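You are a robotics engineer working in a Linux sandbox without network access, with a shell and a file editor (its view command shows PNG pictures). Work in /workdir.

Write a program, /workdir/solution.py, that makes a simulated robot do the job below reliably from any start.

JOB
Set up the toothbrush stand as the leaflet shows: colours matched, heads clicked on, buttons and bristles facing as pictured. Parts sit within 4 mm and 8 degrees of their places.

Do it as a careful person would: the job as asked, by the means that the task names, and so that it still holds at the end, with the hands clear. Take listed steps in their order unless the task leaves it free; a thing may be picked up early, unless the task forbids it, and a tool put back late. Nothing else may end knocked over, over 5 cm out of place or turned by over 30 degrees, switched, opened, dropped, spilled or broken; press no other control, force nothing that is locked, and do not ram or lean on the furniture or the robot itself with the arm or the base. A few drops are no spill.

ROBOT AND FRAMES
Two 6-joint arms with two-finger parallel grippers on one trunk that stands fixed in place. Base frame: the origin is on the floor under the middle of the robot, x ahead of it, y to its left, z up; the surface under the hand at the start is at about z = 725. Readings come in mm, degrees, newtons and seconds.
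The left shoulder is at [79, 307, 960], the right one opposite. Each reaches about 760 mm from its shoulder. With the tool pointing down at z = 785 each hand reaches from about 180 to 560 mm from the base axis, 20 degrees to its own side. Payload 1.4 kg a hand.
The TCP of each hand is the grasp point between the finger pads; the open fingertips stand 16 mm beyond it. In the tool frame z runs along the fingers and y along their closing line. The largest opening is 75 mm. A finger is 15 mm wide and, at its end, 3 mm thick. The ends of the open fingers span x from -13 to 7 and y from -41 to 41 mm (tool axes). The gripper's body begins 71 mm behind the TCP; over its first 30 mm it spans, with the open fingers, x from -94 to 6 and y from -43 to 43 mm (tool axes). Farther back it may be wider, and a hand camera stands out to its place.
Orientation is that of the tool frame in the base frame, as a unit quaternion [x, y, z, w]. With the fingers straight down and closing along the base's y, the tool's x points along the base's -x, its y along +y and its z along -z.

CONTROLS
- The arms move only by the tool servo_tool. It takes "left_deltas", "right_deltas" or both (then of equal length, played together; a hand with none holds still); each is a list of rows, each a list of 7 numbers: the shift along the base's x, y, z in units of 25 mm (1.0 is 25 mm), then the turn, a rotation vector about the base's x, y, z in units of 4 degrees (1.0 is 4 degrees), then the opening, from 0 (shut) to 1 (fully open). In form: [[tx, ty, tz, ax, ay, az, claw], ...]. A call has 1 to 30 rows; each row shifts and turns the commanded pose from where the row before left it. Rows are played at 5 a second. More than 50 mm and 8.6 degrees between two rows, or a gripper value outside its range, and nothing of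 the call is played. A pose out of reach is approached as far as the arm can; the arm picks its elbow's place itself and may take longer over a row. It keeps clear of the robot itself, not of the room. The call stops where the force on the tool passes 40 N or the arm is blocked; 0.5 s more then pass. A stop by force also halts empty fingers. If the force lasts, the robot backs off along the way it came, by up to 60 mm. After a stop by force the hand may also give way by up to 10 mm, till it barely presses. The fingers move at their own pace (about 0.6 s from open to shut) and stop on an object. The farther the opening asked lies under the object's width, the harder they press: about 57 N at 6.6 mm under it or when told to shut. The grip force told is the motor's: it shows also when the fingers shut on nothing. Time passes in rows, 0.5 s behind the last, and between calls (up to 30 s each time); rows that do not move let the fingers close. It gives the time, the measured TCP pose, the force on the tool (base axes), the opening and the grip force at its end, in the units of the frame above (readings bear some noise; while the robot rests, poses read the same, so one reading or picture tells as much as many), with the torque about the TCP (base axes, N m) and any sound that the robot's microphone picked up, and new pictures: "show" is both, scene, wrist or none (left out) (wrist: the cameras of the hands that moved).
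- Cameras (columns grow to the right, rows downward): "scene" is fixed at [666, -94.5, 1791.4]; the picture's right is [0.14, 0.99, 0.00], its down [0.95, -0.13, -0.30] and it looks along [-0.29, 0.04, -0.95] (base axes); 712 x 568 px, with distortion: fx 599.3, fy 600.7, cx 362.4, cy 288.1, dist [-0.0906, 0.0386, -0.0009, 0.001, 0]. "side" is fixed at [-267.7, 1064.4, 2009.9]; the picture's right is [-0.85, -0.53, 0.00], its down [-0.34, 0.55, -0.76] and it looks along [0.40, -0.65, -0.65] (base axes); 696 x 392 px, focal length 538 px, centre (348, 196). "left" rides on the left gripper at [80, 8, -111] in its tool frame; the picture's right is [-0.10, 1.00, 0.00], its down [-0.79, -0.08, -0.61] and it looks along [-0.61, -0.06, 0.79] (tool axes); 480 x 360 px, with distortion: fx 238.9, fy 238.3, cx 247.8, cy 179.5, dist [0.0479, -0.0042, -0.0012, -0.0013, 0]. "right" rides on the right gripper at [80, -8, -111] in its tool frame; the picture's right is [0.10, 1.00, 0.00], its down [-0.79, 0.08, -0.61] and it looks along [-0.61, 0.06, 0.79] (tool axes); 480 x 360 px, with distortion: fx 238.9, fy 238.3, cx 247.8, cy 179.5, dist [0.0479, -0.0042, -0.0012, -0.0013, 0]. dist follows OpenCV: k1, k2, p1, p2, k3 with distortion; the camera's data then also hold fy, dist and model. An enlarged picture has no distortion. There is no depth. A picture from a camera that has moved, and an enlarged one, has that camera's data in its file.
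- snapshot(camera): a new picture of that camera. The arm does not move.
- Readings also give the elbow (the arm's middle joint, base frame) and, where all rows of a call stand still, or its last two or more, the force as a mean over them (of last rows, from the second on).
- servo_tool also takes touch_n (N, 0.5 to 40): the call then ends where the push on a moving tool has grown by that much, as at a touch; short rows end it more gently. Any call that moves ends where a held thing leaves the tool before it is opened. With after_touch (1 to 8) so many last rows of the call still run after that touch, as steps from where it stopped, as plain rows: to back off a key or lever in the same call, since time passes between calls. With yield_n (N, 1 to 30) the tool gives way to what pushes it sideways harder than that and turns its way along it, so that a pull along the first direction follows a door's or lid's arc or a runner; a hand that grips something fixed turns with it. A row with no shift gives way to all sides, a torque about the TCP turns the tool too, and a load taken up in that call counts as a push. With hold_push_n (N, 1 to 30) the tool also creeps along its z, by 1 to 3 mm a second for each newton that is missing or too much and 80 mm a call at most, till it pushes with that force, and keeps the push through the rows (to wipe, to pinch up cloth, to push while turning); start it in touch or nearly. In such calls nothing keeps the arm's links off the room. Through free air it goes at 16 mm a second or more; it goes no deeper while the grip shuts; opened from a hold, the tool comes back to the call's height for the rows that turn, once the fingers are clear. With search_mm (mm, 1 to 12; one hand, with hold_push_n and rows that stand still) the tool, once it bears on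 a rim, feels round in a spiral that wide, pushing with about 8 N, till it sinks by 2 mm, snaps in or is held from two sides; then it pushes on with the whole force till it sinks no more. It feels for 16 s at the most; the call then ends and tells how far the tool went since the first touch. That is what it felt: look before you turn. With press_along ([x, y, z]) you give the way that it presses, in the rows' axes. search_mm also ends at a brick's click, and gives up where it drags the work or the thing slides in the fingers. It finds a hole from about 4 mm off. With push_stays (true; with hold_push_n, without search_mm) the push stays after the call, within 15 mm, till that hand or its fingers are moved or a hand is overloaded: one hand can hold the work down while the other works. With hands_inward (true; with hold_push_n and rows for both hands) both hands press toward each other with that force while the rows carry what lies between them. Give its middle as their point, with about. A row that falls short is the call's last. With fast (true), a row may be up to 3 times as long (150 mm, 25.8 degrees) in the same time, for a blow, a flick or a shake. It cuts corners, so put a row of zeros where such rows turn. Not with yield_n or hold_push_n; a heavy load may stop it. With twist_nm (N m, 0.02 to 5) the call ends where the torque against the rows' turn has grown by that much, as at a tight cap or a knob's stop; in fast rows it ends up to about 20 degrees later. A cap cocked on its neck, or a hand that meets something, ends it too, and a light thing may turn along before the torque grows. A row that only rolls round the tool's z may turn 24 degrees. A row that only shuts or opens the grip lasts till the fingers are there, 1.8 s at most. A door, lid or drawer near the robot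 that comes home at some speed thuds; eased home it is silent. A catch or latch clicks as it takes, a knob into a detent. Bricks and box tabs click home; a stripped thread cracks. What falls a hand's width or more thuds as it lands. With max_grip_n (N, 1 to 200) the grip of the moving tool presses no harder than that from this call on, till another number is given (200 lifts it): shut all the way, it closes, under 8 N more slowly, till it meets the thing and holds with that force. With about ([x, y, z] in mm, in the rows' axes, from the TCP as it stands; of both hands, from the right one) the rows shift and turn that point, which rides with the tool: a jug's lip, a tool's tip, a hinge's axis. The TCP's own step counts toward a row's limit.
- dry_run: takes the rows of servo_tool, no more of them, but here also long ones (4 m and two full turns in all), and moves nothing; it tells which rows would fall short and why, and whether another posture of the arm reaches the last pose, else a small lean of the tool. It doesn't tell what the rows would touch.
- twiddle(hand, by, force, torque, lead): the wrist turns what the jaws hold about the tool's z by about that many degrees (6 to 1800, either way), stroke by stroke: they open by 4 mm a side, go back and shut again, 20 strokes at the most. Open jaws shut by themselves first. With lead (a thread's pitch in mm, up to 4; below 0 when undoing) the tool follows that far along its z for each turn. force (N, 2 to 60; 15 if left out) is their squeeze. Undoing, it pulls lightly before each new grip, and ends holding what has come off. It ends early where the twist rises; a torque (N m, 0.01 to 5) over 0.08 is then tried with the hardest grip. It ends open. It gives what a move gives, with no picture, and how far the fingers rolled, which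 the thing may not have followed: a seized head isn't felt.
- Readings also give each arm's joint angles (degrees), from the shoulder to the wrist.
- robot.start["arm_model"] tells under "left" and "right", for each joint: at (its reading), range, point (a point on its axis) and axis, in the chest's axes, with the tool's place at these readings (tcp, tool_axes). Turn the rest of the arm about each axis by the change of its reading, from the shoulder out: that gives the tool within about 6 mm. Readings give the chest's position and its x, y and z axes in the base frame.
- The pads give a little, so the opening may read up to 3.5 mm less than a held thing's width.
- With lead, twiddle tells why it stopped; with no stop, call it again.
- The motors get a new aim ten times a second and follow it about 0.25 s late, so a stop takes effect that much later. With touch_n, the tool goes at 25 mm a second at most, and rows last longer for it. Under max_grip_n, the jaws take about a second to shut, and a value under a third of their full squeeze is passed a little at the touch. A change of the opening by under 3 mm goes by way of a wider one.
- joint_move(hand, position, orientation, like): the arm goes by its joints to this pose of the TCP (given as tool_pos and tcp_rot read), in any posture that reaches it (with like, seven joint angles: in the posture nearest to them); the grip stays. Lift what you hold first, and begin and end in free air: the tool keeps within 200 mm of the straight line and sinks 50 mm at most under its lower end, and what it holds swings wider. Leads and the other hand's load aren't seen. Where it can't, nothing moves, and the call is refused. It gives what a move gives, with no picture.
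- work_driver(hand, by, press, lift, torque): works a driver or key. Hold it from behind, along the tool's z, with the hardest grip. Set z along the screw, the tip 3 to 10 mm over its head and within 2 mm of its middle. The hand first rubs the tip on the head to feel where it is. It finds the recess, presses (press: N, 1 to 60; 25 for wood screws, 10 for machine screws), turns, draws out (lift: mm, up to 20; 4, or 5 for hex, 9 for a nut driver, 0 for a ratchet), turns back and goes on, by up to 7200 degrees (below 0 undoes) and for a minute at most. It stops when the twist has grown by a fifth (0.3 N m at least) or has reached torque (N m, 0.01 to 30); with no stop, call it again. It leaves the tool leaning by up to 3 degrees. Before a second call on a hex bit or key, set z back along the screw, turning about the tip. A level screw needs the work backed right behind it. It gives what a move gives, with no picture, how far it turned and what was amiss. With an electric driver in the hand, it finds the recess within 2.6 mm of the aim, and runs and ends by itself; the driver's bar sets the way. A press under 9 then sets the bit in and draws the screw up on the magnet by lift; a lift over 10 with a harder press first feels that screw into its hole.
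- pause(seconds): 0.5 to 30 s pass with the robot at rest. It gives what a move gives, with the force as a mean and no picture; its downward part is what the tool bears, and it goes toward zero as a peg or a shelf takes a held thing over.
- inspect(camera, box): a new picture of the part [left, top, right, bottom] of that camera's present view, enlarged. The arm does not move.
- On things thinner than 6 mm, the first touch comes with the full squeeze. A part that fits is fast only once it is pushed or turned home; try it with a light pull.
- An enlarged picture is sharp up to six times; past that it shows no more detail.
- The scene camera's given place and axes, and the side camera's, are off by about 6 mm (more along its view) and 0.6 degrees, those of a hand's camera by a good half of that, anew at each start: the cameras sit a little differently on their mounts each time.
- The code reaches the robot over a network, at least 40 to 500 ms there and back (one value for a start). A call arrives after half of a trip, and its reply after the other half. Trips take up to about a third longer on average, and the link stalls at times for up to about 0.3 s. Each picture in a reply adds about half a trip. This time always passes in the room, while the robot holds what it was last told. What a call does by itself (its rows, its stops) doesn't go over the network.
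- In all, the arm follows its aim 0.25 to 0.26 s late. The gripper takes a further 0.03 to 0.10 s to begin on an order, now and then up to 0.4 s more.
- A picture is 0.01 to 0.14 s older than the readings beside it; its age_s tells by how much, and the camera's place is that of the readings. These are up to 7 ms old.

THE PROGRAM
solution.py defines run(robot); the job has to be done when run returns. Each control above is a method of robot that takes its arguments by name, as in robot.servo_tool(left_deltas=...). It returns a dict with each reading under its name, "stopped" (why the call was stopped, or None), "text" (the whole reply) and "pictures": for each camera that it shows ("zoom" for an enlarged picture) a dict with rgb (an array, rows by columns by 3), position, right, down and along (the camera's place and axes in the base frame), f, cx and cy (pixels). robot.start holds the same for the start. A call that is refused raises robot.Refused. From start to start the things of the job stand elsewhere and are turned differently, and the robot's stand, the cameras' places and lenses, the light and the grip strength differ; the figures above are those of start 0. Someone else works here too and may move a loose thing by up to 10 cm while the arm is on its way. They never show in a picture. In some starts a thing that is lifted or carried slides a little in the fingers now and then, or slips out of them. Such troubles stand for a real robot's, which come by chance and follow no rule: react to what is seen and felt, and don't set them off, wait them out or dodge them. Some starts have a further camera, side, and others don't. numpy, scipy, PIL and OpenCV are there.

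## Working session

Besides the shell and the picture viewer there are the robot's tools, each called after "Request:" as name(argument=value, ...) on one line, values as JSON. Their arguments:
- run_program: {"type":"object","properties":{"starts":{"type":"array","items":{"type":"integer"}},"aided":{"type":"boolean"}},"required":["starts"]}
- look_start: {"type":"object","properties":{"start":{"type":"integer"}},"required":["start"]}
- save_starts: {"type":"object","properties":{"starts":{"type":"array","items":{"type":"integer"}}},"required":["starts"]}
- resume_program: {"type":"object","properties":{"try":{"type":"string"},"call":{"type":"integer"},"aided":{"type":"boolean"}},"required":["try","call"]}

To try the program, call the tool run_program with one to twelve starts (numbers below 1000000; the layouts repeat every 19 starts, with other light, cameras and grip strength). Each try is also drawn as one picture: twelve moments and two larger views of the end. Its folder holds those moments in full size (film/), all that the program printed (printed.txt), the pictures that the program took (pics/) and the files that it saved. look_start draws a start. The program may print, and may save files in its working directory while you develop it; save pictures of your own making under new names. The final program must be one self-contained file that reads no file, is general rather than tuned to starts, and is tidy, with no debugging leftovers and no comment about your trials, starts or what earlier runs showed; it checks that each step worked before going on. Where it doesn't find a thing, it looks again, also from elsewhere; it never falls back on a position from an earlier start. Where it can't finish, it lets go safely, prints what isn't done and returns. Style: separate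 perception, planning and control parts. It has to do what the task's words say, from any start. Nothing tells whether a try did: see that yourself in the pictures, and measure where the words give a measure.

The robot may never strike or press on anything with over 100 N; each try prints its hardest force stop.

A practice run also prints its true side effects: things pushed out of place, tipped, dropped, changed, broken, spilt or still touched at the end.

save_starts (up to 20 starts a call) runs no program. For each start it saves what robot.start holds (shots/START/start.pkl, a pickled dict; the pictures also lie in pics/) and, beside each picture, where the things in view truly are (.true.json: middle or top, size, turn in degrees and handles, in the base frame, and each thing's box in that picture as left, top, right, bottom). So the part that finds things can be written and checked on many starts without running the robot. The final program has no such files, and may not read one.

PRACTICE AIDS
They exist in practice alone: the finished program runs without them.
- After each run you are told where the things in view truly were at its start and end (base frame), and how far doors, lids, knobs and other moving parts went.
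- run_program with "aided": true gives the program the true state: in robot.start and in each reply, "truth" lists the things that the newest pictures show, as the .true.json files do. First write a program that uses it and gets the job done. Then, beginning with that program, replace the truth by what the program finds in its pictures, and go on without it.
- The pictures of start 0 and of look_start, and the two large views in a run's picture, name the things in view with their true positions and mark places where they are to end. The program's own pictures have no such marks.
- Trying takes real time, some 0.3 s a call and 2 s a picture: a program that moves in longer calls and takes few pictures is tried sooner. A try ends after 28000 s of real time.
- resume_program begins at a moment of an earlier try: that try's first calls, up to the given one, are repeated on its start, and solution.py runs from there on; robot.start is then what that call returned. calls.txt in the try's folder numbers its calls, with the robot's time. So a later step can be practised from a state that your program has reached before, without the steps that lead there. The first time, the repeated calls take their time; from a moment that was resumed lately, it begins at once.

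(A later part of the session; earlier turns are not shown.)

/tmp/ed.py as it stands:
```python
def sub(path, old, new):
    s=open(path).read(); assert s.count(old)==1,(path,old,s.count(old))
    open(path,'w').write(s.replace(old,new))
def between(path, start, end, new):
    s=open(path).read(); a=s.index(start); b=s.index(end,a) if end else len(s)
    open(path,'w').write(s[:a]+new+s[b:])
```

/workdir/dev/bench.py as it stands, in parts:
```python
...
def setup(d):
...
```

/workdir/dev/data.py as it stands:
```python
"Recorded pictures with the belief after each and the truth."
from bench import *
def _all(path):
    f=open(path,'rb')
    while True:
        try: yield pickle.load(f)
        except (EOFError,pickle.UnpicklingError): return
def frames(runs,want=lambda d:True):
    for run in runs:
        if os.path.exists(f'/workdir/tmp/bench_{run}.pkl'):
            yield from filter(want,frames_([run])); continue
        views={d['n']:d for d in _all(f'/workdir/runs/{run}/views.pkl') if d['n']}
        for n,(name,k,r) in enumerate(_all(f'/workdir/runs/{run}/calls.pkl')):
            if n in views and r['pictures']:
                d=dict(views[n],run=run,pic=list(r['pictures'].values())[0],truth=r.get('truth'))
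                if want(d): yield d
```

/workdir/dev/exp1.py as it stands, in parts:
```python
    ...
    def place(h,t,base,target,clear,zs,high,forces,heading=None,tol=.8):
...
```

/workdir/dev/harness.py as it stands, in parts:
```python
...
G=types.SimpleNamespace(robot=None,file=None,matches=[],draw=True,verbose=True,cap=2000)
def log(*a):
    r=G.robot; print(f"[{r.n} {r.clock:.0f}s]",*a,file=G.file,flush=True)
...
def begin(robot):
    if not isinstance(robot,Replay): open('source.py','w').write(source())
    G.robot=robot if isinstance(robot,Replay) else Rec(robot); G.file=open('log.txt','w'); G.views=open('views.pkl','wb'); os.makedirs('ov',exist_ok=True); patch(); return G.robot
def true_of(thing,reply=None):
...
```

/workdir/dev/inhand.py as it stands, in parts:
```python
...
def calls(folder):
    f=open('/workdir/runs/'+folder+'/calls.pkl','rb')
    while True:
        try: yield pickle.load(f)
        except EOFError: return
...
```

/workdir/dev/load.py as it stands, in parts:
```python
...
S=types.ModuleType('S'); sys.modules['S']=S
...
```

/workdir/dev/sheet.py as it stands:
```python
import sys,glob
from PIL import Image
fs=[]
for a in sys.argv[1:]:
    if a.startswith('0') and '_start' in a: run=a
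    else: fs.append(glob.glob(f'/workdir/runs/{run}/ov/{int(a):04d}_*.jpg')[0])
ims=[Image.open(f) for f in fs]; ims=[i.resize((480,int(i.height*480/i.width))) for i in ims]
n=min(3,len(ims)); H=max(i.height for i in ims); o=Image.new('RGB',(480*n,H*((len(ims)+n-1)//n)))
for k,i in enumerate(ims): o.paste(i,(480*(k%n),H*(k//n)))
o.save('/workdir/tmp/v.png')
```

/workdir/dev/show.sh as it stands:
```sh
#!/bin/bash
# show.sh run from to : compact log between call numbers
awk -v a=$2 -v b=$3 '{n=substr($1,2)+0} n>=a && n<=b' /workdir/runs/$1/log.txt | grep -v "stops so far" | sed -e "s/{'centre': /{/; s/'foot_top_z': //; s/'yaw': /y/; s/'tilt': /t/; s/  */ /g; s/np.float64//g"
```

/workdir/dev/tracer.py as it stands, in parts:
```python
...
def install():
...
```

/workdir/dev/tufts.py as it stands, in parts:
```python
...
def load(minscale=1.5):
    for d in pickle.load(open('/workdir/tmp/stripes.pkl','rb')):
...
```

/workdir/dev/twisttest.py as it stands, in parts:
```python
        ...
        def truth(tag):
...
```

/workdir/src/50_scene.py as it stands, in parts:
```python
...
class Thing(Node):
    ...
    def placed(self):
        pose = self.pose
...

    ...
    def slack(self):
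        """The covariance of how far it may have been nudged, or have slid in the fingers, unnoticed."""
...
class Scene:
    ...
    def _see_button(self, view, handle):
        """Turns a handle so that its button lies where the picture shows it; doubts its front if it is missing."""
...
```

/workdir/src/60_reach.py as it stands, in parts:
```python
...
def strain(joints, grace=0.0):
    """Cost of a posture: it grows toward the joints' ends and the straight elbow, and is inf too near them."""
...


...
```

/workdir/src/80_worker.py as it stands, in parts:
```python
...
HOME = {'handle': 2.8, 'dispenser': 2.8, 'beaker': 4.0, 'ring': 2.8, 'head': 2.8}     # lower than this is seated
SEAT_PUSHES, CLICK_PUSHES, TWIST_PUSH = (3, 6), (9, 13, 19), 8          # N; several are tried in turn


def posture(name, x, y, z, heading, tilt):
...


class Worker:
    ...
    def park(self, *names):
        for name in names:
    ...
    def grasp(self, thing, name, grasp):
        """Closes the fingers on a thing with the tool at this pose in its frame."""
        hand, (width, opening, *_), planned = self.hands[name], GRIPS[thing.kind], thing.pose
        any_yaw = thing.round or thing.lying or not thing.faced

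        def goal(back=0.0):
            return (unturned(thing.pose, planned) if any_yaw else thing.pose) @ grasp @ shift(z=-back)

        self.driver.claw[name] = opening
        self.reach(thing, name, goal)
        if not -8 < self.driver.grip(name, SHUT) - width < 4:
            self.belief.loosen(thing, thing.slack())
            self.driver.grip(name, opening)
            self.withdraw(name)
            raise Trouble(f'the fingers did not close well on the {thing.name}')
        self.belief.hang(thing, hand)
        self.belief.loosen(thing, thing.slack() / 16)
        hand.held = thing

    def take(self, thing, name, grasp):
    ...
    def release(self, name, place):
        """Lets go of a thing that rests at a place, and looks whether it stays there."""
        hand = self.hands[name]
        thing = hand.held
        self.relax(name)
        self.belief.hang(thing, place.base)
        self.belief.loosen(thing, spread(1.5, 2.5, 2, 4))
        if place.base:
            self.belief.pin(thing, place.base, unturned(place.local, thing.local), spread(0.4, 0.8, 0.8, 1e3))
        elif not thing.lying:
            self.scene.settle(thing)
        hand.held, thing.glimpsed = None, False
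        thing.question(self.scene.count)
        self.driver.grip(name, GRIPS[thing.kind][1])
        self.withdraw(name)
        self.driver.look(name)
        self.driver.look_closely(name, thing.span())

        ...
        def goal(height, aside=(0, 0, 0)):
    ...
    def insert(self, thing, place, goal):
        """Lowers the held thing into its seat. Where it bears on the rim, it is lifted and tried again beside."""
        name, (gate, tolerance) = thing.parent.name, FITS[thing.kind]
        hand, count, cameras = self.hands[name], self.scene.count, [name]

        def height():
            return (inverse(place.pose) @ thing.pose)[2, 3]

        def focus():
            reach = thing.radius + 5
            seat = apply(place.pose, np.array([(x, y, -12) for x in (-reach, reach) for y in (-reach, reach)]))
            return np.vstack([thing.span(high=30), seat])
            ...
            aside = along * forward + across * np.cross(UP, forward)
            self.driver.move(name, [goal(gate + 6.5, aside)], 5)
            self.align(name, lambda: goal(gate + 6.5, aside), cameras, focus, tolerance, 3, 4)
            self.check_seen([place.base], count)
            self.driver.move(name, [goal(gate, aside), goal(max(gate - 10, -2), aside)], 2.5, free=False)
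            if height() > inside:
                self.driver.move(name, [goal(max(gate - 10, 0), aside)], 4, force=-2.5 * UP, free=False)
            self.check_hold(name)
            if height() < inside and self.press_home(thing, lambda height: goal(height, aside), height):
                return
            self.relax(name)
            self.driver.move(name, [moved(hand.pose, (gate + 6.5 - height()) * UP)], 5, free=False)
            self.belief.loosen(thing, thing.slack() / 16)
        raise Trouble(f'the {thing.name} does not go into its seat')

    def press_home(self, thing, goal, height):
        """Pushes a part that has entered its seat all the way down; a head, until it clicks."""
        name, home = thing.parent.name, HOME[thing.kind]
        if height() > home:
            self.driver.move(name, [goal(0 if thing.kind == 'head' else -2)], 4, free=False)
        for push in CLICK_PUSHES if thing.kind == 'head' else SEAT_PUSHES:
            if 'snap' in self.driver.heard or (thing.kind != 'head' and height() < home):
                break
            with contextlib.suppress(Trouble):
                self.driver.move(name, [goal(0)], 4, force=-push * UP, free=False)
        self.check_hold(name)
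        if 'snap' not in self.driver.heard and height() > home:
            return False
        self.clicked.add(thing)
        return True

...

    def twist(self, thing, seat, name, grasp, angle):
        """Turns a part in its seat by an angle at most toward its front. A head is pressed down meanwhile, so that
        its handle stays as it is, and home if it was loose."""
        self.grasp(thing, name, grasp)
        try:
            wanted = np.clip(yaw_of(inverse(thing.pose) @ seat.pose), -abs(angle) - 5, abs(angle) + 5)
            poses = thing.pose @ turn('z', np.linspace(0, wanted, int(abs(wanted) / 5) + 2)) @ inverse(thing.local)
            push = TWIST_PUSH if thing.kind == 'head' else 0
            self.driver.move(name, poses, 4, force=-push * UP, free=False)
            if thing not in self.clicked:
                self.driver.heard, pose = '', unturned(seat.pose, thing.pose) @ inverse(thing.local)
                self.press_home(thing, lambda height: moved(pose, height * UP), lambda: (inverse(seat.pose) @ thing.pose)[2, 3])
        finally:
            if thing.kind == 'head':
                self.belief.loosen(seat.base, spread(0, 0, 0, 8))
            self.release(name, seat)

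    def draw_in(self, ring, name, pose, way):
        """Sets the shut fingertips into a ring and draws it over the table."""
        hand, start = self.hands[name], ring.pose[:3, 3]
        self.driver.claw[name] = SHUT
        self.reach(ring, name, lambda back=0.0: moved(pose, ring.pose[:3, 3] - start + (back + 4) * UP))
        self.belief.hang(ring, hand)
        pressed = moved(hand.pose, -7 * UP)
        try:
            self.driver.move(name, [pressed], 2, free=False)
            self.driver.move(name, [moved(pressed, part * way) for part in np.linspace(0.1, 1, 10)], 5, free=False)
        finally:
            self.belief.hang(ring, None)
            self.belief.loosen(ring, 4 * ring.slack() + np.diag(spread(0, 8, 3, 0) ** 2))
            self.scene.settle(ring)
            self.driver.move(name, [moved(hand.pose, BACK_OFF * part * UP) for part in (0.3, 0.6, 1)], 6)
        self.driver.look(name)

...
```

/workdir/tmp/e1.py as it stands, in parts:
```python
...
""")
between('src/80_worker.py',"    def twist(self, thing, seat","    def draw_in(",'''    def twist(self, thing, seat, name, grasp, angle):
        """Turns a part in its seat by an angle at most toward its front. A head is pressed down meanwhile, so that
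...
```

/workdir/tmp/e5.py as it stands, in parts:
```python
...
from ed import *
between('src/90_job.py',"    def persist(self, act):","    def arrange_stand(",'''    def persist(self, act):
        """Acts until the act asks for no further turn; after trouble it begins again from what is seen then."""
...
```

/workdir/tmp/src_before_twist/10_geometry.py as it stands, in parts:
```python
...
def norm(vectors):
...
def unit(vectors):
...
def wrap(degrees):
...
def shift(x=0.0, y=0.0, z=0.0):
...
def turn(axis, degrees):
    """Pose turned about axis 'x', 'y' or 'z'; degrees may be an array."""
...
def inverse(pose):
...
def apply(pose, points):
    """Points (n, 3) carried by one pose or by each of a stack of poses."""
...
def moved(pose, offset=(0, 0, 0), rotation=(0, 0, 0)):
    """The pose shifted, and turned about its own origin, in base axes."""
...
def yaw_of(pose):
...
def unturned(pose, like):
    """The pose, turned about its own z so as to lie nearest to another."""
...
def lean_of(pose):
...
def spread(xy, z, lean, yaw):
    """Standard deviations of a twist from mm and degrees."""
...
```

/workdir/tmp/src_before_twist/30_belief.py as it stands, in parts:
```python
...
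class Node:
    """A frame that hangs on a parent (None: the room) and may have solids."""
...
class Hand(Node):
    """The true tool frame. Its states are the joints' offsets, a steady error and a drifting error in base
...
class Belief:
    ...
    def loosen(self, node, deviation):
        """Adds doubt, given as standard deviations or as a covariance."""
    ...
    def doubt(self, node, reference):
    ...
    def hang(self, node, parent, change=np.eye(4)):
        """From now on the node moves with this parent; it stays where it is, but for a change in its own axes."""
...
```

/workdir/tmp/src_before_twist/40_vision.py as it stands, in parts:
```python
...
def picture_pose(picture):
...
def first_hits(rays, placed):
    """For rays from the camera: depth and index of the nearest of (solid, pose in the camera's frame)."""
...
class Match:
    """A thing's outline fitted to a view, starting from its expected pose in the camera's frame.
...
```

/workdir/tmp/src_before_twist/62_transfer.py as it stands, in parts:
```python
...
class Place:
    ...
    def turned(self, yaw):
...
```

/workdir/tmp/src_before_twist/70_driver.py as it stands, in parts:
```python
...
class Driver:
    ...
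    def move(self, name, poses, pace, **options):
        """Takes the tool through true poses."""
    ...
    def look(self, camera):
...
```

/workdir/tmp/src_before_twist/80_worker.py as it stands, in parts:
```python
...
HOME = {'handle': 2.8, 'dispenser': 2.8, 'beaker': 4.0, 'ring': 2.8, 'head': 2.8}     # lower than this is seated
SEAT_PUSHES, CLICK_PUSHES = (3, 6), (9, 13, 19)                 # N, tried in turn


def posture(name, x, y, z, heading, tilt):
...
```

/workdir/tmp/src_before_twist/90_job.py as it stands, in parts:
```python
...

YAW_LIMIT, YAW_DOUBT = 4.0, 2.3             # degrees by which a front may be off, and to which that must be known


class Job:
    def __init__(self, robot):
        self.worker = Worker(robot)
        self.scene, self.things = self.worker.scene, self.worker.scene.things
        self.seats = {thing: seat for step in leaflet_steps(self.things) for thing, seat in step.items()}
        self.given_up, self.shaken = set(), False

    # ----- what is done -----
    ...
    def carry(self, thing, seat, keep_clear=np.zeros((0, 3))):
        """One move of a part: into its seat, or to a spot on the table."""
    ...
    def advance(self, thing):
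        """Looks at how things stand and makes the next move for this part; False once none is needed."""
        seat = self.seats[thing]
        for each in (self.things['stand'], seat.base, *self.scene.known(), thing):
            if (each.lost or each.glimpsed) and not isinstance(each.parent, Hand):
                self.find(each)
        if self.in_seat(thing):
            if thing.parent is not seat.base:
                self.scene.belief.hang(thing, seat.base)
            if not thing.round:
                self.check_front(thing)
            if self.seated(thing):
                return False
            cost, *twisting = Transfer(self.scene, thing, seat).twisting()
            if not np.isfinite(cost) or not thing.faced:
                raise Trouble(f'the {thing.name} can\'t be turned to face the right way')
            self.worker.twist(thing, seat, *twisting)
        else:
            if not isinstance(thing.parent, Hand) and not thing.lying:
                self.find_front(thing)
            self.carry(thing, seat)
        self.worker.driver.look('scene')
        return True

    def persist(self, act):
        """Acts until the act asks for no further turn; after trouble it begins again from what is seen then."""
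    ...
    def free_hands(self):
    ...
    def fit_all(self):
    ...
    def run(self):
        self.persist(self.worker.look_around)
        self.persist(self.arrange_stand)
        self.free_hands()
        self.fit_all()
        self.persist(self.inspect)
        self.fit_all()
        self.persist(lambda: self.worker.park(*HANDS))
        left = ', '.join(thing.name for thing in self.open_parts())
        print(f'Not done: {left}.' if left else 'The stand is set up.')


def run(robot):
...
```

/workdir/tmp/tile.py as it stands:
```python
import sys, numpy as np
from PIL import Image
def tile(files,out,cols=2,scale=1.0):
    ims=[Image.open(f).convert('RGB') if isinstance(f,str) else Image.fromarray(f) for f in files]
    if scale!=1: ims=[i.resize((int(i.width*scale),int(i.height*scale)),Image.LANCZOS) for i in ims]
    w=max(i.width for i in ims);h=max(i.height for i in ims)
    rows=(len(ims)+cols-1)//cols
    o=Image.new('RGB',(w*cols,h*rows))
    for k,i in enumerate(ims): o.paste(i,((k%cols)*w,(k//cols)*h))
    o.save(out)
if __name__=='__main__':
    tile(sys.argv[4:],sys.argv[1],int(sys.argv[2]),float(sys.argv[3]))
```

```bash
cd /workdir; cat > dev/buttontest.py <<'E'
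from data import *
st=collections.Counter(); errs=[]
for run in sys.argv[1:]:
  for i,d in enumerate(frames([run],lambda d:d['name'] in HANDS)):
    if i%2: continue
    v=None
    for name,(kind,label,pose,faced,par) in d['things'].items():
        if kind!='handle' or lean_of(pose)>20 or name in d['lost']: continue
        if v is None: v,back,nodes,others=setup(d); v.camera=Node('c',d['cam'])
        t=next(x for x in nodes if x.name==name); tr=truth(d,t)
        if not tr: continue
        base=pose@turn('z',tr['yaw']-yaw_of(pose)); oth=others(t)
        m=Match(v,t.plain,back@base,np.diag(spread(.5,.5,.3,.1)**2),oth)
        if m.count<20 or m.support<.6: continue
        for off in (0,20,60,150):
            t.local=base@turn('z',off); t.faced=True; got=[]
            sc=types.SimpleNamespace(_others=lambda *a:oth,_turn=lambda h,y,s:got.append(y))
            Scene._see_button(sc,v,t); t.faced,f=True,t.faced
            res='turned' if got else 'kept' if f else 'unfaced'; st[off,res]+=1
            if got: errs.append(wrap(got[0]+off))
            if off==0 and res!='kept': print(run,d['n'],name,res,got,par)
print(sorted(st.items())); print(np.percentile(errs,(0,2,16,50,84,98,100)))
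E
(python3 dev/buttontest.py 018_start107 018_start109 017_start105 > tmp/b1.txt 2>&1 &  python3 dev/buttontest.py 018_start108 018_start110 017_start106 > tmp/b2.txt 2>&1; wait); tail -20 tmp/b1.txt tmp/b2.txt
```

```text
tail: option used in invalid context -- 2
```

```bash
cd /workdir; cat tmp/b1.txt tmp/b2.txt | tail -40
```

```text
[((0, 'kept'), 469), ((20, 'kept'), 438), ((20, 'turned'), 31), ((60, 'kept'), 402), ((60, 'turned'), 31), ((60, 'unfaced'), 36), ((150, 'kept'), 436), ((150, 'turned'), 31), ((150, 'unfaced'), 2)]
[-5.71 -5.71 -0.49  0.32  1.56  2.56  2.56]
018_start110 83 orange handle unfaced [] left
018_start110 86 orange handle unfaced [] left
018_start110 728 orange handle unfaced [] stand
[((0, 'kept'), 581), ((0, 'unfaced'), 3), ((20, 'kept'), 529), ((20, 'turned'), 53), ((20, 'unfaced'), 2), ((60, 'kept'), 486), ((60, 'turned'), 53), ((60, 'unfaced'), 45), ((150, 'kept'), 513), ((150, 'turned'), 53), ((150, 'unfaced'), 18)]
[-5.42 -3.89 -0.58  0.11  1.49  2.28  5.37]
```

```bash
cd /workdir; cat > tmp/e3.py <<'E'
import sys; sys.path.insert(0,'dev')
from ed import *
W='src/80_worker.py'
sub(W,"SEAT_PUSHES, CLICK_PUSHES, TWIST_PUSH = (3, 6), (9, 13, 19), 8          # N; several are tried in turn\n",
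"SEAT_PUSHES, CLICK_PUSHES = (3, 6), (9, 13, 19)                 # N, tried in turn\nYAW_LIMIT, YAW_DOUBT = 4.0, 2.3             # degrees by which a front may be off, and to which that must be known\n")
sub('src/90_job.py',"""YAW_LIMIT, YAW_DOUBT = 4.0, 2.3             # degrees by which a front may be off, and to which that must be known

""","")
sub(W,"""        self.belief.hang(thing, hand)
        self.belief.loosen(thing, thing.slack() / 16)
        hand.held = thing
""","""        self.belief.hang(thing, hand)
        self.belief.loosen(thing, thing.slack() / 16 + np.diag(spread(0, 0, 0, 15 * thing.lying) ** 2))
        hand.held = thing
""")
sub(W,"""            self.belief.pin(thing, place.base, unturned(place.local, thing.local), spread(0.4, 0.8, 0.8, 1e3))
""","""            rest = unturned(place.local, thing.local) @ shift(z=LOOSE * (thing.kind == 'head' and thing not in self.clicked))
            self.belief.pin(thing, place.base, rest, spread(0.4, 0.8, 0.8, 1e3))
""")
sub(W,"SEAT_PUSHES, CLICK","LOOSE = 4.0                                                     # how much higher a head sits before its click\nSEAT_PUSHES, CLICK")
sub(W,'''        """Lowers the held thing into its seat. Where it bears on the rim, it is lifted and tried again beside."""
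''','''        """Lowers the held thing into its seat. Where it bears on the rim, it is lifted and tried again beside.
        A head that may face the wrong way is left loose, for once clicked on it would turn its handle along."""
''')
sub(W,"""            if height() < inside and self.press_home(thing, lambda height: goal(height, aside), height):
                return
""","""            if height() < inside and thing.kind == 'head' and not self.faces_front(thing):
                return self.driver.move(name, [goal(LOOSE, aside)], 4, force=-SEAT_PUSHES[0] * UP, free=False)
            if height() < inside and self.press_home(thing, lambda height: goal(height, aside), height):
                return
""")
sub(W,"    def press_home(self",'''    def faces_front(self, thing):
        stand = self.scene.things['stand']
        return (thing.faced and abs(yaw_of(inverse(stand.pose) @ thing.pose)) < YAW_LIMIT + 2
                and self.belief.doubt(thing, stand)[5, 5] < (6 * DEG) ** 2)

    def press_home(self''')
between(W,"    def twist(self, thing, seat","    def draw_in(",'''    def twist(self, thing, seat, name, grasp, angle):
        """Turns a part in its seat by an angle at most toward its front. A loose head is then clicked on; a fast one
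        is pressed down while it turns, so that its handle follows but little."""
        self.grasp(thing, name, grasp)
        try:
            wanted = yaw_of(inverse(thing.pose) @ seat.pose)
            angle = np.clip(wanted, -abs(angle) - 5, abs(angle) + 5)
            poses = thing.pose @ turn('z', np.linspace(0, angle, int(abs(angle) / 5) + 2)) @ inverse(thing.local)
            push = CLICK_PUSHES[1] * (thing.kind == 'head' and thing in self.clicked)
            self.driver.move(name, poses, 4, force=-push * UP, free=False)
            if thing.kind == 'head' and thing not in self.clicked and abs(angle - wanted) < 1:
                self.driver.heard, pose = '', unturned(seat.pose, thing.pose) @ inverse(thing.local)
                self.press_home(thing, lambda height: moved(pose, height * UP), lambda: (inverse(seat.pose) @ thing.pose)[2, 3])
        finally:
            if thing.kind == 'head':
                self.belief.loosen(seat.base, spread(0, 0, 0, 3 + abs(angle) / 10))
            self.release(name, seat)

''')
J='src/90_job.py'
sub(J,"""        self.given_up, self.shaken = set(), False
""","""        self.given_up, self.shaken, self.moves = set(), False, 0
""")
sub(J,"""        self.worker.driver.look('scene')
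        return True
""","""        self.worker.driver.look('scene')
        self.moves += 1
        return True
""")
between(J,"        self.fit_all()\n        self.persist(self.inspect)","        self.persist(lambda: self.worker.park(*HANDS))","""        self.fit_all()
        for _ in range(3):
            moves = self.moves
            self.persist(self.inspect)
            self.fit_all()
            if self.moves == moves:
                break
""")
E
python3 tmp/e3.py
cat > dev/twisttest.py <<'E'
"Development: heads put on loosely, turned, and then clicked."
from tracer import *
def run(robot):
    robot=begin(robot); install(); G.cap=1500
    try:
        j=S.Job(robot); w=j.worker
        j.persist(w.look_around); j.persist(j.arrange_stand); j.free_hands()
        for H,h,yaw in (('green handle','first head',70),('orange handle','second head',-110)):
            H,h=j.things[H],j.things[h]; seat=j.seats[h]
            j.persist(lambda:j.advance(H))
            def truth(tag):
                w.driver.look('scene'); a,b=true_of(H),true_of(h); log('RESULT',tag,'handle',a and a['yaw'],'head',b,'belief',round(yaw_of(H.pose)),round(yaw_of(h.pose)),h in w.clicked)
            j.persist(lambda:j.carry(h,seat.turned(yaw))); truth('loose')
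            j.persist(lambda:j.advance(h)); truth('done')
            j.persist(lambda:j.advance(H)); truth('checked')
    except Exception: log(traceback.format_exc()); print(traceback.format_exc())
    log('END')
E
python3 -c "
import sys; sys.path.insert(0,'dev'); import twisttest"; dev/show.sh 019_start107 8 22 | cut -c1-200
```

```text
[8 17s] see left stan:205/0.89/5 disp:90/0.91/1 puring:25/0.80/1
[9 17s] see right stan:249/0.96/1 beak:70/0.99/0 puring:24/0.79/0w
[11 21s] see scene beak:90/0.99/2 rack:75/1.00/1 puhand:34/0.91/0 grhand:28/0.89/0 orhand:26/1.00/1 stan:13/1.00/0 - hold:27/1.00/3 orring:25/1.00/0 thhead:18/0.94/1 - grring:13/0.92/0 -
[12 21s] see side stan:205/0.98/3 rack:89/1.00/1 beak:33/1.00/11 puhand:21/0.95/10 disp:24/1.00/1 hold:79/0.92/6 grhand:23/0.91/1 orhand:24/0.92/4 fihead:10/1.00/6w - sehead:10/0.90/8w - thhead:11/1.0
[12 21s] AROUND lost: []
[15 44s] see left stan:209/0.82/2 disp:110/0.94/4 grhand:96/0.98/3 rack:92/0.23/0w MISS puhand:59/0.97/13w beak:52/0.98/2 fihead:54/0.91/3 sehead:50/0.84/1 thhead:47/0.89/1 grring:29/0.00/0 MISS purin
[16 44s] see left z stan:303/0.94/13 disp:233/0.99/3 grhand:151/0.98/1 puhand:125/0.73/8w - puring:40/1.00/0 hold:7/1.00/1 -
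[16 44s] LOOK AT green handle [-0.13 -0.88 0.46] [294. 126. 805.] lean0 y-84 sd 1.1 {[297.0, 132.0, 805.0], y-84.0, t0, [731.0, 879.0]}
[16 44s] way left None 30.6s
[17 78s] way left None 31.3s
[17 78s] TROUBLE in way : no free way for the left arm
[17 78s] Trouble: no free way for the left arm.
[18 78s] see scene beak:90/0.99/1 puhand:48/0.90/6w rack:76/1.00/0 grhand:37/0.95/2 stan:13/0.85/0 - hold:27/1.00/0 orhand:18/1.00/0 - orring:25/1.00/0 thhead:21/1.00/1 grring:14/0.86/0 -
[20 119s] see left stan:177/0.96/2 puhand:127/0.91/12 orhand:113/0.86/2 grhand:112/0.90/14 disp:70/0.91/9 beak:58/1.00/4 rack:37/0.35/2 - fihead:52/0.88/1 hold:16/1.00/3w - sehead:39/0.85/0 grring:29/
[21 119s] see left z orhand:172/0.92/0 puhand:162/0.90/8 grhand:143/0.95/4 disp:142/0.99/12 stan:56/0.98/1 hold:18/0.89/1w -
[21 119s] LOOK AT orange handle [ 0.28 -0.84 0.46] [280. 255. 806.] lean0 y-83 sd 1.1 {[283.0, 261.0, 805.0], y-84.0, t0, [731.0, 879.0]}
[21 119s] SLIDES job 15.8 [491. -61. -95.] [] 5s
```

```bash
cd /workdir; python3 dev/sheet.py 019_start107 11 12 15 20
```

```text
(no output)
```

View /workdir/tmp/v.png

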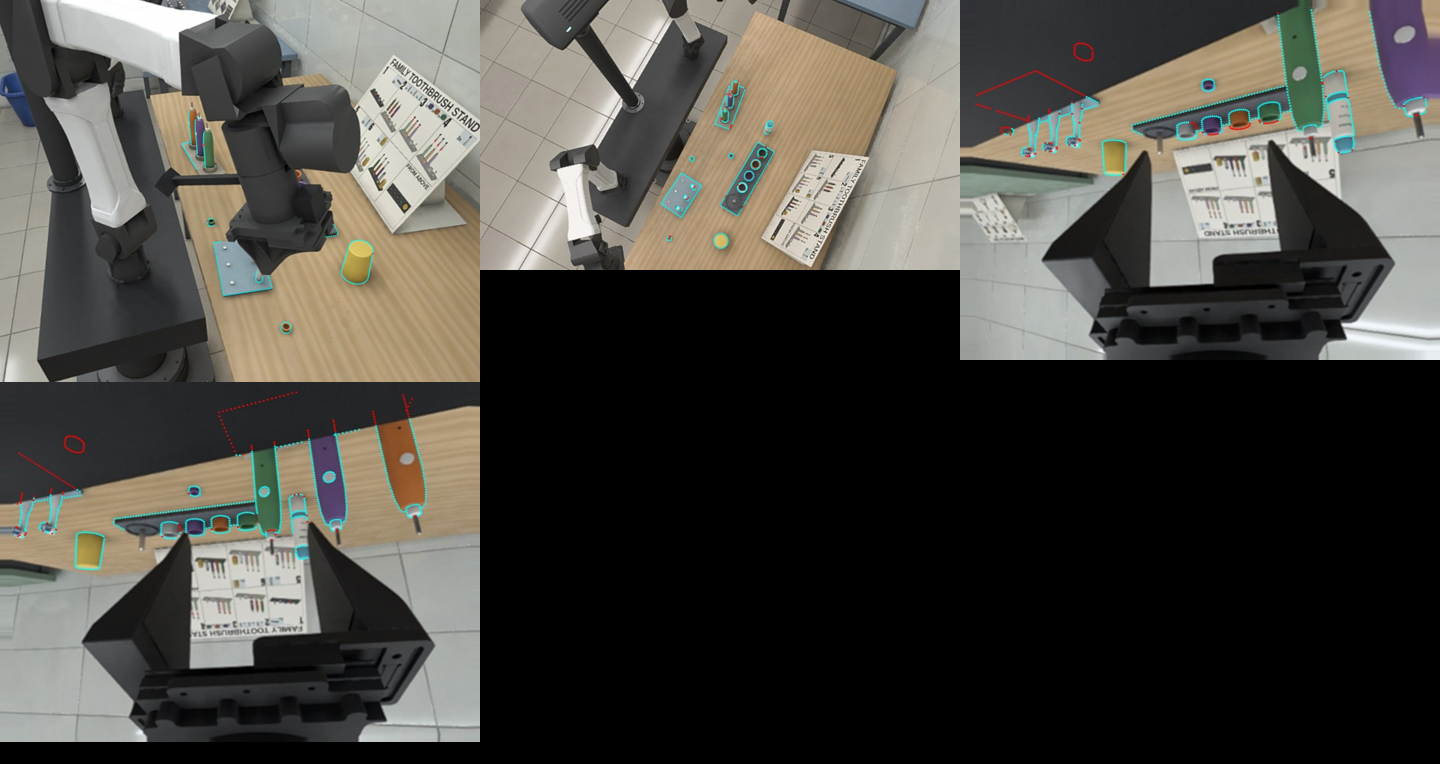

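```bash
cd /workdir; cat > tmp/cams.py <<'E'
import sys; sys.path.insert(0,'/workdir/dev')
from load import *
from data import _all
L=[(s,pickle.load(open(f'shots/{s}/start.pkl','rb'))) for s in range(38)]
for r in sorted(glob.glob('runs/01[678]_start*')): L.append((r[-3:],next(_all(r+'/calls.pkl'))[2]))
pts=np.array([(x,y,z) for x in range(280,660,40) for y in range(-440,441,40) for z in (730,)],float)
def hidden(cam,h,P):
    H=Hand(h,np.eye(4)); j=S.posture(h,*P); pl=H.placed(j,75); back=inverse(cam)
    seen=apply(back,pts); return (first_hits(unit(seen),[(s,back@p) for s,p in pl])[0]<norm(seen)).mean()
C=[PARKED,(40,580,1030,90,20),(-40,560,1030,105,20),(230,120,1050,-45,20)]
for c in C: print(c,S.posture('left',*c).round(),strain(S.posture('left',*c)))
for s,st in L:
    p=st['pictures']['scene']; cam=picture_pose(p)
    print(s,np.round(p['position']),round(p['f']),'side' if 'side' in st['pictures'] else '    ',[[round(100*hidden(cam,h,c)) for c in C] for h in HANDS])
E
python3 tmp/cams.py
```

```text
Traceback (most recent call last):
  File "/workdir/tmp/cams.py", line 5, in <module>
    for r in sorted(glob.glob('runs/01[678]_start*')): L.append((r[-3:],next(_all(r+'/calls.pkl'))[2]))
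                                                                        ~~~~^^^^^^^^^^^^^^^^^^^^^^
  File "/workdir/dev/data.py", line 4, in _all
    f=open(path,'rb')
FileNotFoundError: [Errno 2] No such file or directory: 'runs/016_start100/calls.pkl'
```

```bash
cd /workdir; sed -i 's/01\[678\]/01[78]/' tmp/cams.py; python3 tmp/cams.py
```

```text
(230, 500, 1030, 45, 20) [ 50. -10.  12.  68.  -2.   5.] 0.001302855188921364
(40, 580, 1030, 90, 20) [94. -6.  9. 67. -1.  4.] 0.0010039704155916005
(-40, 560, 1030, 105, 20) [111.  -6.   9.  67.  -2.   6.] 0.002193766998249618
(230, 120, 1050, -45, 20) [-47. -12.   9.  73.   1.  -2.] 0.06211127153123249
0 [ 666.  -94. 1791.] 599 side [[0, 0, 0, 0], [0, 0, 0, 0]]
1 [ 772. -577. 1575.] 589 side [[0, 0, 0, 0], [0, 0, 0, 0]]
2 [ 726. -637. 1564.] 523 side [[0, 0, 0, 0], [0, 0, 0, 0]]
3 [ 104.  660. 1336.] 563 side [[74, 0, 0, 0], [0, 0, 0, 0]]
4 [ 696. -778. 1500.] 614 side [[0, 0, 0, 0], [0, 0, 0, 0]]
5 [ -58. -672. 1798.] 701 side [[0, 0, 0, 1], [45, 3, 2, 28]]
6 [  614. -1038.  1619.] 701 side [[0, 0, 0, 0], [0, 0, 0, 0]]
7 [ 779.  799. 1381.] 701 side [[0, 0, 0, 0], [0, 0, 0, 0]]
8 [   9. -944. 1602.] 701 side [[0, 0, 0, 0], [68, 0, 0, 4]]
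9 [ 423. -880. 1900.] 701 side [[0, 0, 0, 0], [0, 0, 0, 0]]
10 [  69. -723. 1444.] 617 side [[0, 0, 0, 0], [82, 0, 0, 4]]
11 [ 260.  786. 1446.] 596 side [[29, 0, 0, 1], [0, 0, 0, 0]]
12 [ 224.  622. 1527.] 604 side [[22, 0, 0, 9], [0, 0, 0, 0]]
13 [ 809.  640. 1500.] 562 side [[0, 0, 0, 0], [0, 0, 0, 0]]
14 [-265.  793. 2179.] 701 side [[37, 11, 5, 24], [0, 0, 0, 4]]
15 [  25. -772. 1477.] 604 side [[0, 0, 0, 0], [72, 4, 0, 3]]
16 [ 476.  669. 1348.] 600 side [[0, 0, 0, 0], [0, 0, 0, 0]]
17 [ 401. -798. 1628.] 536 side [[0, 0, 0, 0], [0, 0, 0, 0]]
18 [ 667. -544. 1605.] 532 side [[0, 0, 0, 0], [0, 0, 0, 0]]
19 [ 297.  553. 1644.] 672 side [[0, 0, 0, 5], [0, 0, 0, 0]]
20 [ 174. -604. 1461.] 622 side [[0, 0, 0, 0], [70, 0, 0, 9]]
21 [ 267.  797. 1365.] 692 side [[27, 0, 0, 0], [0, 0, 0, 0]]
22 [  63. -812. 1344.] 701 side [[0, 0, 0, 0], [56, 0, 0, 0]]
23 [ 151.  648. 1528.] 618 side [[58, 0, 0, 11], [0, 0, 0, 0]]
24 [ 720. -562. 1703.] 512 side [[0, 0, 0, 0], [0, 0, 0, 0]]
25 [ 695. -583. 1511.] 526 side [[0, 0, 0, 0], [0, 0, 0, 0]]
26 [ 738. -517. 1676.] 523 side [[0, 0, 0, 0], [0, 0, 0, 0]]
27 [ 338. -707. 1458.] 622 side [[0, 0, 0, 0], [0, 0, 0, 0]]
28 [ 300. -668. 1438.] 586 side [[0, 0, 0, 0], [6, 0, 0, 0]]
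29 [ 618.  463. 1514.] 609 side [[0, 0, 0, 0], [0, 0, 0, 0]]
30 [ 325.  814. 1438.] 565 side [[2, 0, 0, 0], [0, 0, 0, 0]]
31 [ 748.  465. 1568.] 694 side [[0, 0, 0, 0], [0, 0, 0, 0]]
32 [ 688. -630. 1574.] 657 side [[0, 0, 0, 0], [0, 0, 0, 0]]
33 [ 308. -671. 1640.] 546 side [[0, 0, 0, 0], [2, 0, 0, 3]]
34 [ 751.  570. 1470.] 656 side [[0, 0, 0, 0], [0, 0, 0, 0]]
35 [ 285.  664. 1329.] 606 side [[30, 0, 0, 0], [0, 0, 0, 0]]
36 [ 479.  656. 1385.] 619 side [[0, 0, 0, 0], [0, 0, 0, 0]]
37 [ 779.  563. 1490.] 564 side [[0, 0, 0, 0], [0, 0, 0, 0]]
101 [ 796. -535. 1471.] 536 side [[0, 0, 0, 0], [0, 0, 0, 0]]
104 [  823. -1006.  1655.] 701 side [[0, 0, 0, 0], [0, 0, 0, 0]]
105 [ 732.  354. 1536.] 603 side [[0, 0, 0, 0], [0, 0, 0, 0]]
106 [ 723. -846. 1510.] 560 side [[0, 0, 0, 0], [0, 0, 0, 0]]
107 [ 109. -820. 1402.] 622 side [[0, 0, 0, 0], [68, 0, 0, 0]]
108 [  57.  752. 1360.] 701 side [[55, 0, 0, 0], [0, 0, 0, 0]]
109 [ 544. -882. 1527.] 587 side [[0, 0, 0, 0], [0, 0, 0, 0]]
110 [ 273. -843. 1495.] 701 side [[0, 0, 0, 0], [19, 0, 0, 0]]
```

```bash
cd /workdir; dev/show.sh 018_start108 700 724 | cut -c1-230; dev/show.sh 018_start108 770 778 | cut -c1-230
```

```text
[700 1680s] move rel [-0.3 0.8 23.4] rot [-0. -0.5 -0.1] sd [1. 0.6 0.5] 11.5 push -0.0 F [0.6, -0.3, 0.2] 
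[701 1680s] see left z orhand:46/1.00/0 puhand:33/1.00/0 puring:62/0.94/0 grhand:18/1.00/0 - orring:60/0.97/0 sehead:41/1.00/1
[702 1680s] see right z grhand:30/0.97/1 orhand:29/1.00/0 fihead:84/0.88/0 sehead:50/0.96/0 grring:36/0.92/0 hold:24/0.79/1 orring:17/0.94/0 -
[703 1684s] move rel [-0.2 0.1 25.2] rot [-0.1 0.1 -0.1] sd [0.9 0.5 0.4] 10.8 push -0.0 F [0.1, 0.4, 1.5] 
[704 1684s] see left z orhand:43/1.00/0 puhand:33/1.00/0 puring:61/0.93/0 grhand:18/1.00/0 - orring:59/0.95/0 sehead:38/1.00/1
[705 1684s] see right z grhand:29/1.00/2 orhand:27/1.00/0 fihead:85/0.89/0 sehead:45/0.96/0 grring:38/0.89/0 hold:26/0.92/2 orring:22/1.00/0
[706 1687s] move rel [ 0. -0.6 24.4] rot [-0.1 0. -0.2] sd [0.8 0.4 0.4] 10.3 push -0.0 F [-1.0, -0.5, 0.7] 
[707 1687s] see left z orhand:43/1.00/0 puhand:34/1.00/0 puring:61/0.93/0 grhand:18/1.00/0 - orring:59/0.97/0 sehead:40/1.00/0
[708 1687s] see right z grhand:31/0.97/1 orhand:26/1.00/0 fihead:84/0.92/0 sehead:48/0.94/0 grring:37/0.89/0 hold:24/0.92/1 orring:20/1.00/0
[709 1691s] move rel [-0.1 0. 23.9] rot [-0.2 -0.1 -0.3] sd [0.8 0.5 0.3] 9.8 push -0.0 F [-0.7, 0.2, 0.8] 
[710 1691s] see left z orhand:45/1.00/0 puhand:33/1.00/0 puring:61/0.95/0 grhand:18/1.00/0 - orring:59/0.97/0 sehead:40/1.00/0
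[711 1691s] see right z grhand:30/0.97/1 orhand:28/1.00/0 fihead:81/0.91/0 sehead:49/0.96/0 grring:37/0.92/0 hold:25/0.92/1 orring:18/1.00/0 -
[711 1691s] aligned [ 1. -0.4 1.4] [ 0.1 -0.2 0.2] rel [-0.7 -0.8 23.1] rot [-0.3 -0. -0.2] sd [0.3 0.2 0.3] 9.4
[712 1696s] move rel [ 0.8 1.5 12.2] rot [0.8 0.6 0.3] sd [1. 0.6 0.5] 9.4 push -0.0 F [-0.8, -0.4, 1.0] 
[713 1697s] move rel [-0.1 2.6 11.4] rot [1.4 1.6 0.3] sd [1. 0.7 0.6] 9.4 push -0.0 F [-0.7, 0.7, 1.7] 
[714 1701s] !! ['heard: snap']
[714 1701s] move rel [ 1.4 -0. -3.6] rot [-0. 0.1 0. ] sd [1.1 0.8 0.8] 9.4 push 9.0 F [0.9, 0.4, 7.9] heard: snap
[718 1706s] see right disp:103/0.92/0 beak:92/0.96/1 stan:62/0.85/2 orhand:38/0.84/9 grhand:46/0.96/2 sehead:86/0.80/2 fihead:68/0.91/1 puhand:16/0.94/0 - hold:42/0.98/4 puring:18/0.94/0 - orring:8/0.12/0 -
[719 1706s] see right z sehead:170/0.81/8 grhand:64/0.86/1 fihead:112/0.91/1 hold:59/1.00/2 orhand:13/0.92/0w - grring:33/0.82/0w orring:13/0.62/6w MISS
[719 1706s] PUT second head rel [ 0.1 -0.8 -0.1] rot [-0.1 0.1 0.9] sd [0.3 0.2 0.4] 9.6 {[379.0, 62.0, 903.0], y-62.0, t0, [867.0, 938.0]}
[720 1706s] see scene stan:222/0.94/0 disp:139/0.99/2 beak:100/0.94/3 puhand:69/0.94/0 grhand:68/0.99/0 orhand:63/0.98/26 rack:61/0.97/1 hold:109/1.00/5 fihead:62/0.89/1 sehead:42/1.00/1 puring:9/1.00/0 -
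[720 1706s] LOOK AT orange ring None [379. 71. 863.] lean0 y23 LOST sd 3.6 {[382.0, 63.0, 863.0], y-136.0, t0, [859.0, 867.0]}
[720 1706s] LOOK AT orange ring None [379. 71. 863.] lean0 y23 LOST sd 3.6 {[382.0, 63.0, 863.0], y-136.0, t0, [859.0, 867.0]}
[770 1786s] see scene z thhead:111/0.95/0 rack:9/1.00/0 - sehead:18/0.89/0 -
[770 1786s] OVER orange ring [378. 71. 864.] lean0 y23 LOST {[382.0, 63.0, 863.0], y-136.0, t0, [859.0, 867.0]}
[770 1786s] LOOK AT orange ring None [378. 71. 864.] lean0 y23 LOST sd 3.1 {[382.0, 63.0, 863.0], y-136.0, t0, [859.0, 867.0]}
[770 1786s] TROUBLE in find : the orange ring is not to be found
[770 1786s] Trouble: the orange ring is not to be found.
[770 1786s] STATE 770
[771 1786s] see scene disp:140/0.99/0 beak:57/0.88/0 stan:48/1.00/0 rack:36/1.00/0 hold:93/1.00/2 puhand:26/1.00/0 orhand:11/0.64/0 - thhead:30/0.83/0 sehead:15/0.93/0 - puring:9/1.00/0 -
[774 1826s] see right stan:75/1.00/2 orhand:73/0.84/1 disp:68/0.75/1w grhand:59/0.93/1 puhand:48/1.00/1 hold:109/1.00/15 beak:23/0.91/1 fihead:79/0.86/6 sehead:77/0.86/0 rack:15/1.00/4 - puring:23/0.91/0
[775 1826s] see right z grhand:105/0.99/4 sehead:220/0.91/3 beak:56/0.86/8 orhand:54/0.43/2 - fihead:180/0.97/1 grring:33/0.85/0
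[775 1826s] LOOK AT second head [-0.07 -0.78 0.62] [379. 70. 903.] lean0 y-62 sd 2.0 {[379.0, 62.0, 903.0], y-62.0, t0, [867.0, 938.0]}
[775 1826s] TWIST second head 0.5 left by -44.8 hd8 t10 at[378. 70. 892.] {[379.0, 62.0, 903.0], y-62.0, t0, [867.0, 938.0]}
```

```bash
cd /workdir; dev/show.sh 018_start109 229 291 | grep -v "see " | cut -c1-200; python3 tmp/rows.py 018_start109 244 252;  python3 tmp/rows.py 018_start109 270 276; grep -l DRAW runs/*/log.txt; grep -h "drawn to" runs/*/log.txt | cut -c1-120; ls runs/018_start109/ov | sed -n '/^02[3-8]/p' | tr '\n' ' '
```

```text
[229 503s] PLAN orange ring inf left hd-1 t-90 at[ 783. -349. 733.] 0s 
[229 503s] DRAW 2.7 right [[0.19, -0.66, 0.73, 757.6], [-0.98, -0.13, 0.14, -350.25], [-0.0, -0.74, -0.67, 741.34]]
[229 503s] way right 34 4.2s
[237 526s] aligned [ 0.8 -1.3 -0.7] [-0.2 0.1 0.1] 
[241 530s] aligned [ 0.3 -1.9 0.4] [-0.2 0.4 0.1] 
[247 536s] aligned [ 0. -1.4 0.9] [-0.2 0.2 -0.1] 
[251 545s] drawn to [ 697. -345. 729.] lean0 y-2 {[767.0, -346.0, 729.0], y80.0, t0, [725.0, 733.0]}
[257 556s] LOOK AT orange ring [-0.81 0.09 0.58] [ 766. -349. 729.] lean0 y0 sd 4.9 {[767.0, -346.0, 729.0], y80.0, t0, [725.0, 733.0]}
[257 556s] FOUND orange ring [ 766. -349. 729.] lean0 y0 {[767.0, -346.0, 729.0], y80.0, t0, [725.0, 733.0]}
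[257 556s] PLAN orange ring inf left hd0 t-90 at[ 781. -349. 733.] 0s 
[257 556s] DRAW 2.6 right [[0.19, -0.71, 0.68, 756.28], [-0.98, -0.14, 0.13, -349.81], [-0.0, -0.69, -0.72, 742.09]]
[262 567s] aligned [ 0.4 -0.7 -0. ] [-0.4 -0.2 -0.1] 
[266 572s] aligned [-0.2 -2.3 -0.9] [-0.1 0.1 -0.1] 
[272 577s] aligned [-0.9 -1.5 -3.3] [-0.4 0.1 -0.2] 
[276 587s] drawn to [ 758. -347. 729.] lean0 y-1 {[759.0, -343.0, 729.0], y86.0, t0, [725.0, 733.0]}
[277 587s] PLAN orange ring inf left hd-0 t-90 at[ 774. -348. 733.] 0s 
[277 587s] DRAW 2.5 right [[0.07, 0.72, 0.69, 749.07], [1.0, -0.05, -0.05, -348.04], [-0.0, 0.69, -0.72, 742.06]]
[282 602s] aligned [-1. 0.8 2.1] [-0.3 -0.4 0.1] 
[284 605s] aligned [-1. 1. -1.1] [-0.2 0.1 0.2] 
[286 607s] aligned [-0.1 0.9 -0.2] [-0.2 -0.1 0.1] 
[290 616s] drawn to [ 744. -346. 729.] lean0 y-2 {[748.0, -341.0, 729.0], y86.0, t0, [725.0, 733.0]}
[291 616s] PLAN orange ring 2.6 right hd-3 t50 at[ 738. -346. 741.] 0s 
244 right 2 asked [-1.2 -0.5 -0.4] [ 0.1  0.2 -0. ] went [-0.1 -0.1 -0.1] [0. 0. 0.] [759.6, -349.1, 753.7] [0.7, 0.6, -0.4]
246 right 2 asked [-0.6 -0.2 -0.2] [ 0.   0.1 -0. ] went [-1.6 -0.2 -2.8] [0.1 0.1 0. ] [758.0, -349.3, 750.9] [0.4, -0.2, -0.2]
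248 right 6 asked [ 0.3  1.8 -8.4] [ 0.2 -0.1  0. ] went [ 2.8  1.2 -0.5] [ 0.1 -0.5 -0.1] [760.8, -348.1, 750.4] [0.1, 0.8, 0.6]
249 right 21 asked [-69.1   6.9   6. ] [-0.  -0.4 -0. ] went [-73.1   6.6  -7.4] [0.1 0.8 0.2] [687.7, -341.5, 743.0] [0.7, 0.5, -0.3]
250 right 9 asked [-1.4  0.3 42. ] [0.1 0.6 0.1] went [-0.4  0.7 43.2] [ 0.1  0.6 -0.1] [687.3, -340.8, 786.2] [0.9, 0.2, -0.3]
271 right 2 asked [-0.1 -2.2 -1.3] [ 0.1  0.2 -0.1] went [ 1.7 -1.8  4.6] [ 0.3 -0.1  0. ] [759.2, -349.5, 756.3] [1.8, -0.6, -0.2]
273 right 7 asked [ -1.4   0.9 -10.2] [0.3 0.3 0. ] went [ 0.2  0.  -5.2] [ 0.  -0.4  0. ] [759.4, -349.5, 751.1] [0.0, 0.6, 1.2]
274 right 21 asked [-68.6   8.4   6.4] [-0.  -0.6  0.1] went [-72.    6.   -3.5] [0.3 0.5 0.2] [687.4, -343.5, 747.6] [2.6, -0.5, -0.6]
275 right 9 asked [-2.4 -3.  41.7] [0.  0.5 0.1] went [-1.4 -1.7 41.7] [-0.1  0.1 -0.1] [686.0, -345.2, 789.3] [0.7, 0.1, -1.4]
runs/015_start33/log.txt
runs/017_start106/log.txt
runs/018_start109/log.txt
[213 408s]   drawn to [ 729. -344.  729.] lean0 y1 {'centre': [729.0, -344.0, 729.0], 'yaw': 86.0, 'tilt': 0, 'foot_top_
[278 521s]   drawn to [ 661. -301.  729.] lean0 y0 {'centre': [659.0, -303.0, 729.0], 'yaw': 16.0, 'tilt': 0, 'foot_top_
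[251 545s]   drawn to [ 697. -345.  729.] lean0 y-2 {'centre': [767.0, -346.0, 729.0], 'yaw': 80.0, 'tilt': 0, 'foot_top
[276 587s]   drawn to [ 758. -347.  729.] lean0 y-1 {'centre': [759.0, -343.0, 729.0], 'yaw': 86.0, 'tilt': 0, 'foot_top
[290 616s]   drawn to [ 744. -346.  729.] lean0 y-2 {'centre': [748.0, -341.0, 729.0], 'yaw': 86.0, 'tilt': 0, 'foot_top
0232_right.jpg 0234_right.jpg 0235_right.jpg 0237_right.jpg 0239_right.jpg 0241_right.jpg 0243_right.jpg 0245_right.jpg 0247_right.jpg 0251_right.jpg 0252_scene.jpg 0253_scene.jpg 0256_right.jpg 0257_right.jpg 0259_right.jpg 0261_right.jpg 0262_right.jpg 0264_right.jpg 0266_right.jpg 0268_right.jpg 0270_right.jpg 0272_right.jpg 0276_right.jpg 0277_scene.jpg 0279_right.jpg 0281_right.jpg 0282_right.jpg 0284_right.jpg 0286_right.jpg 
```

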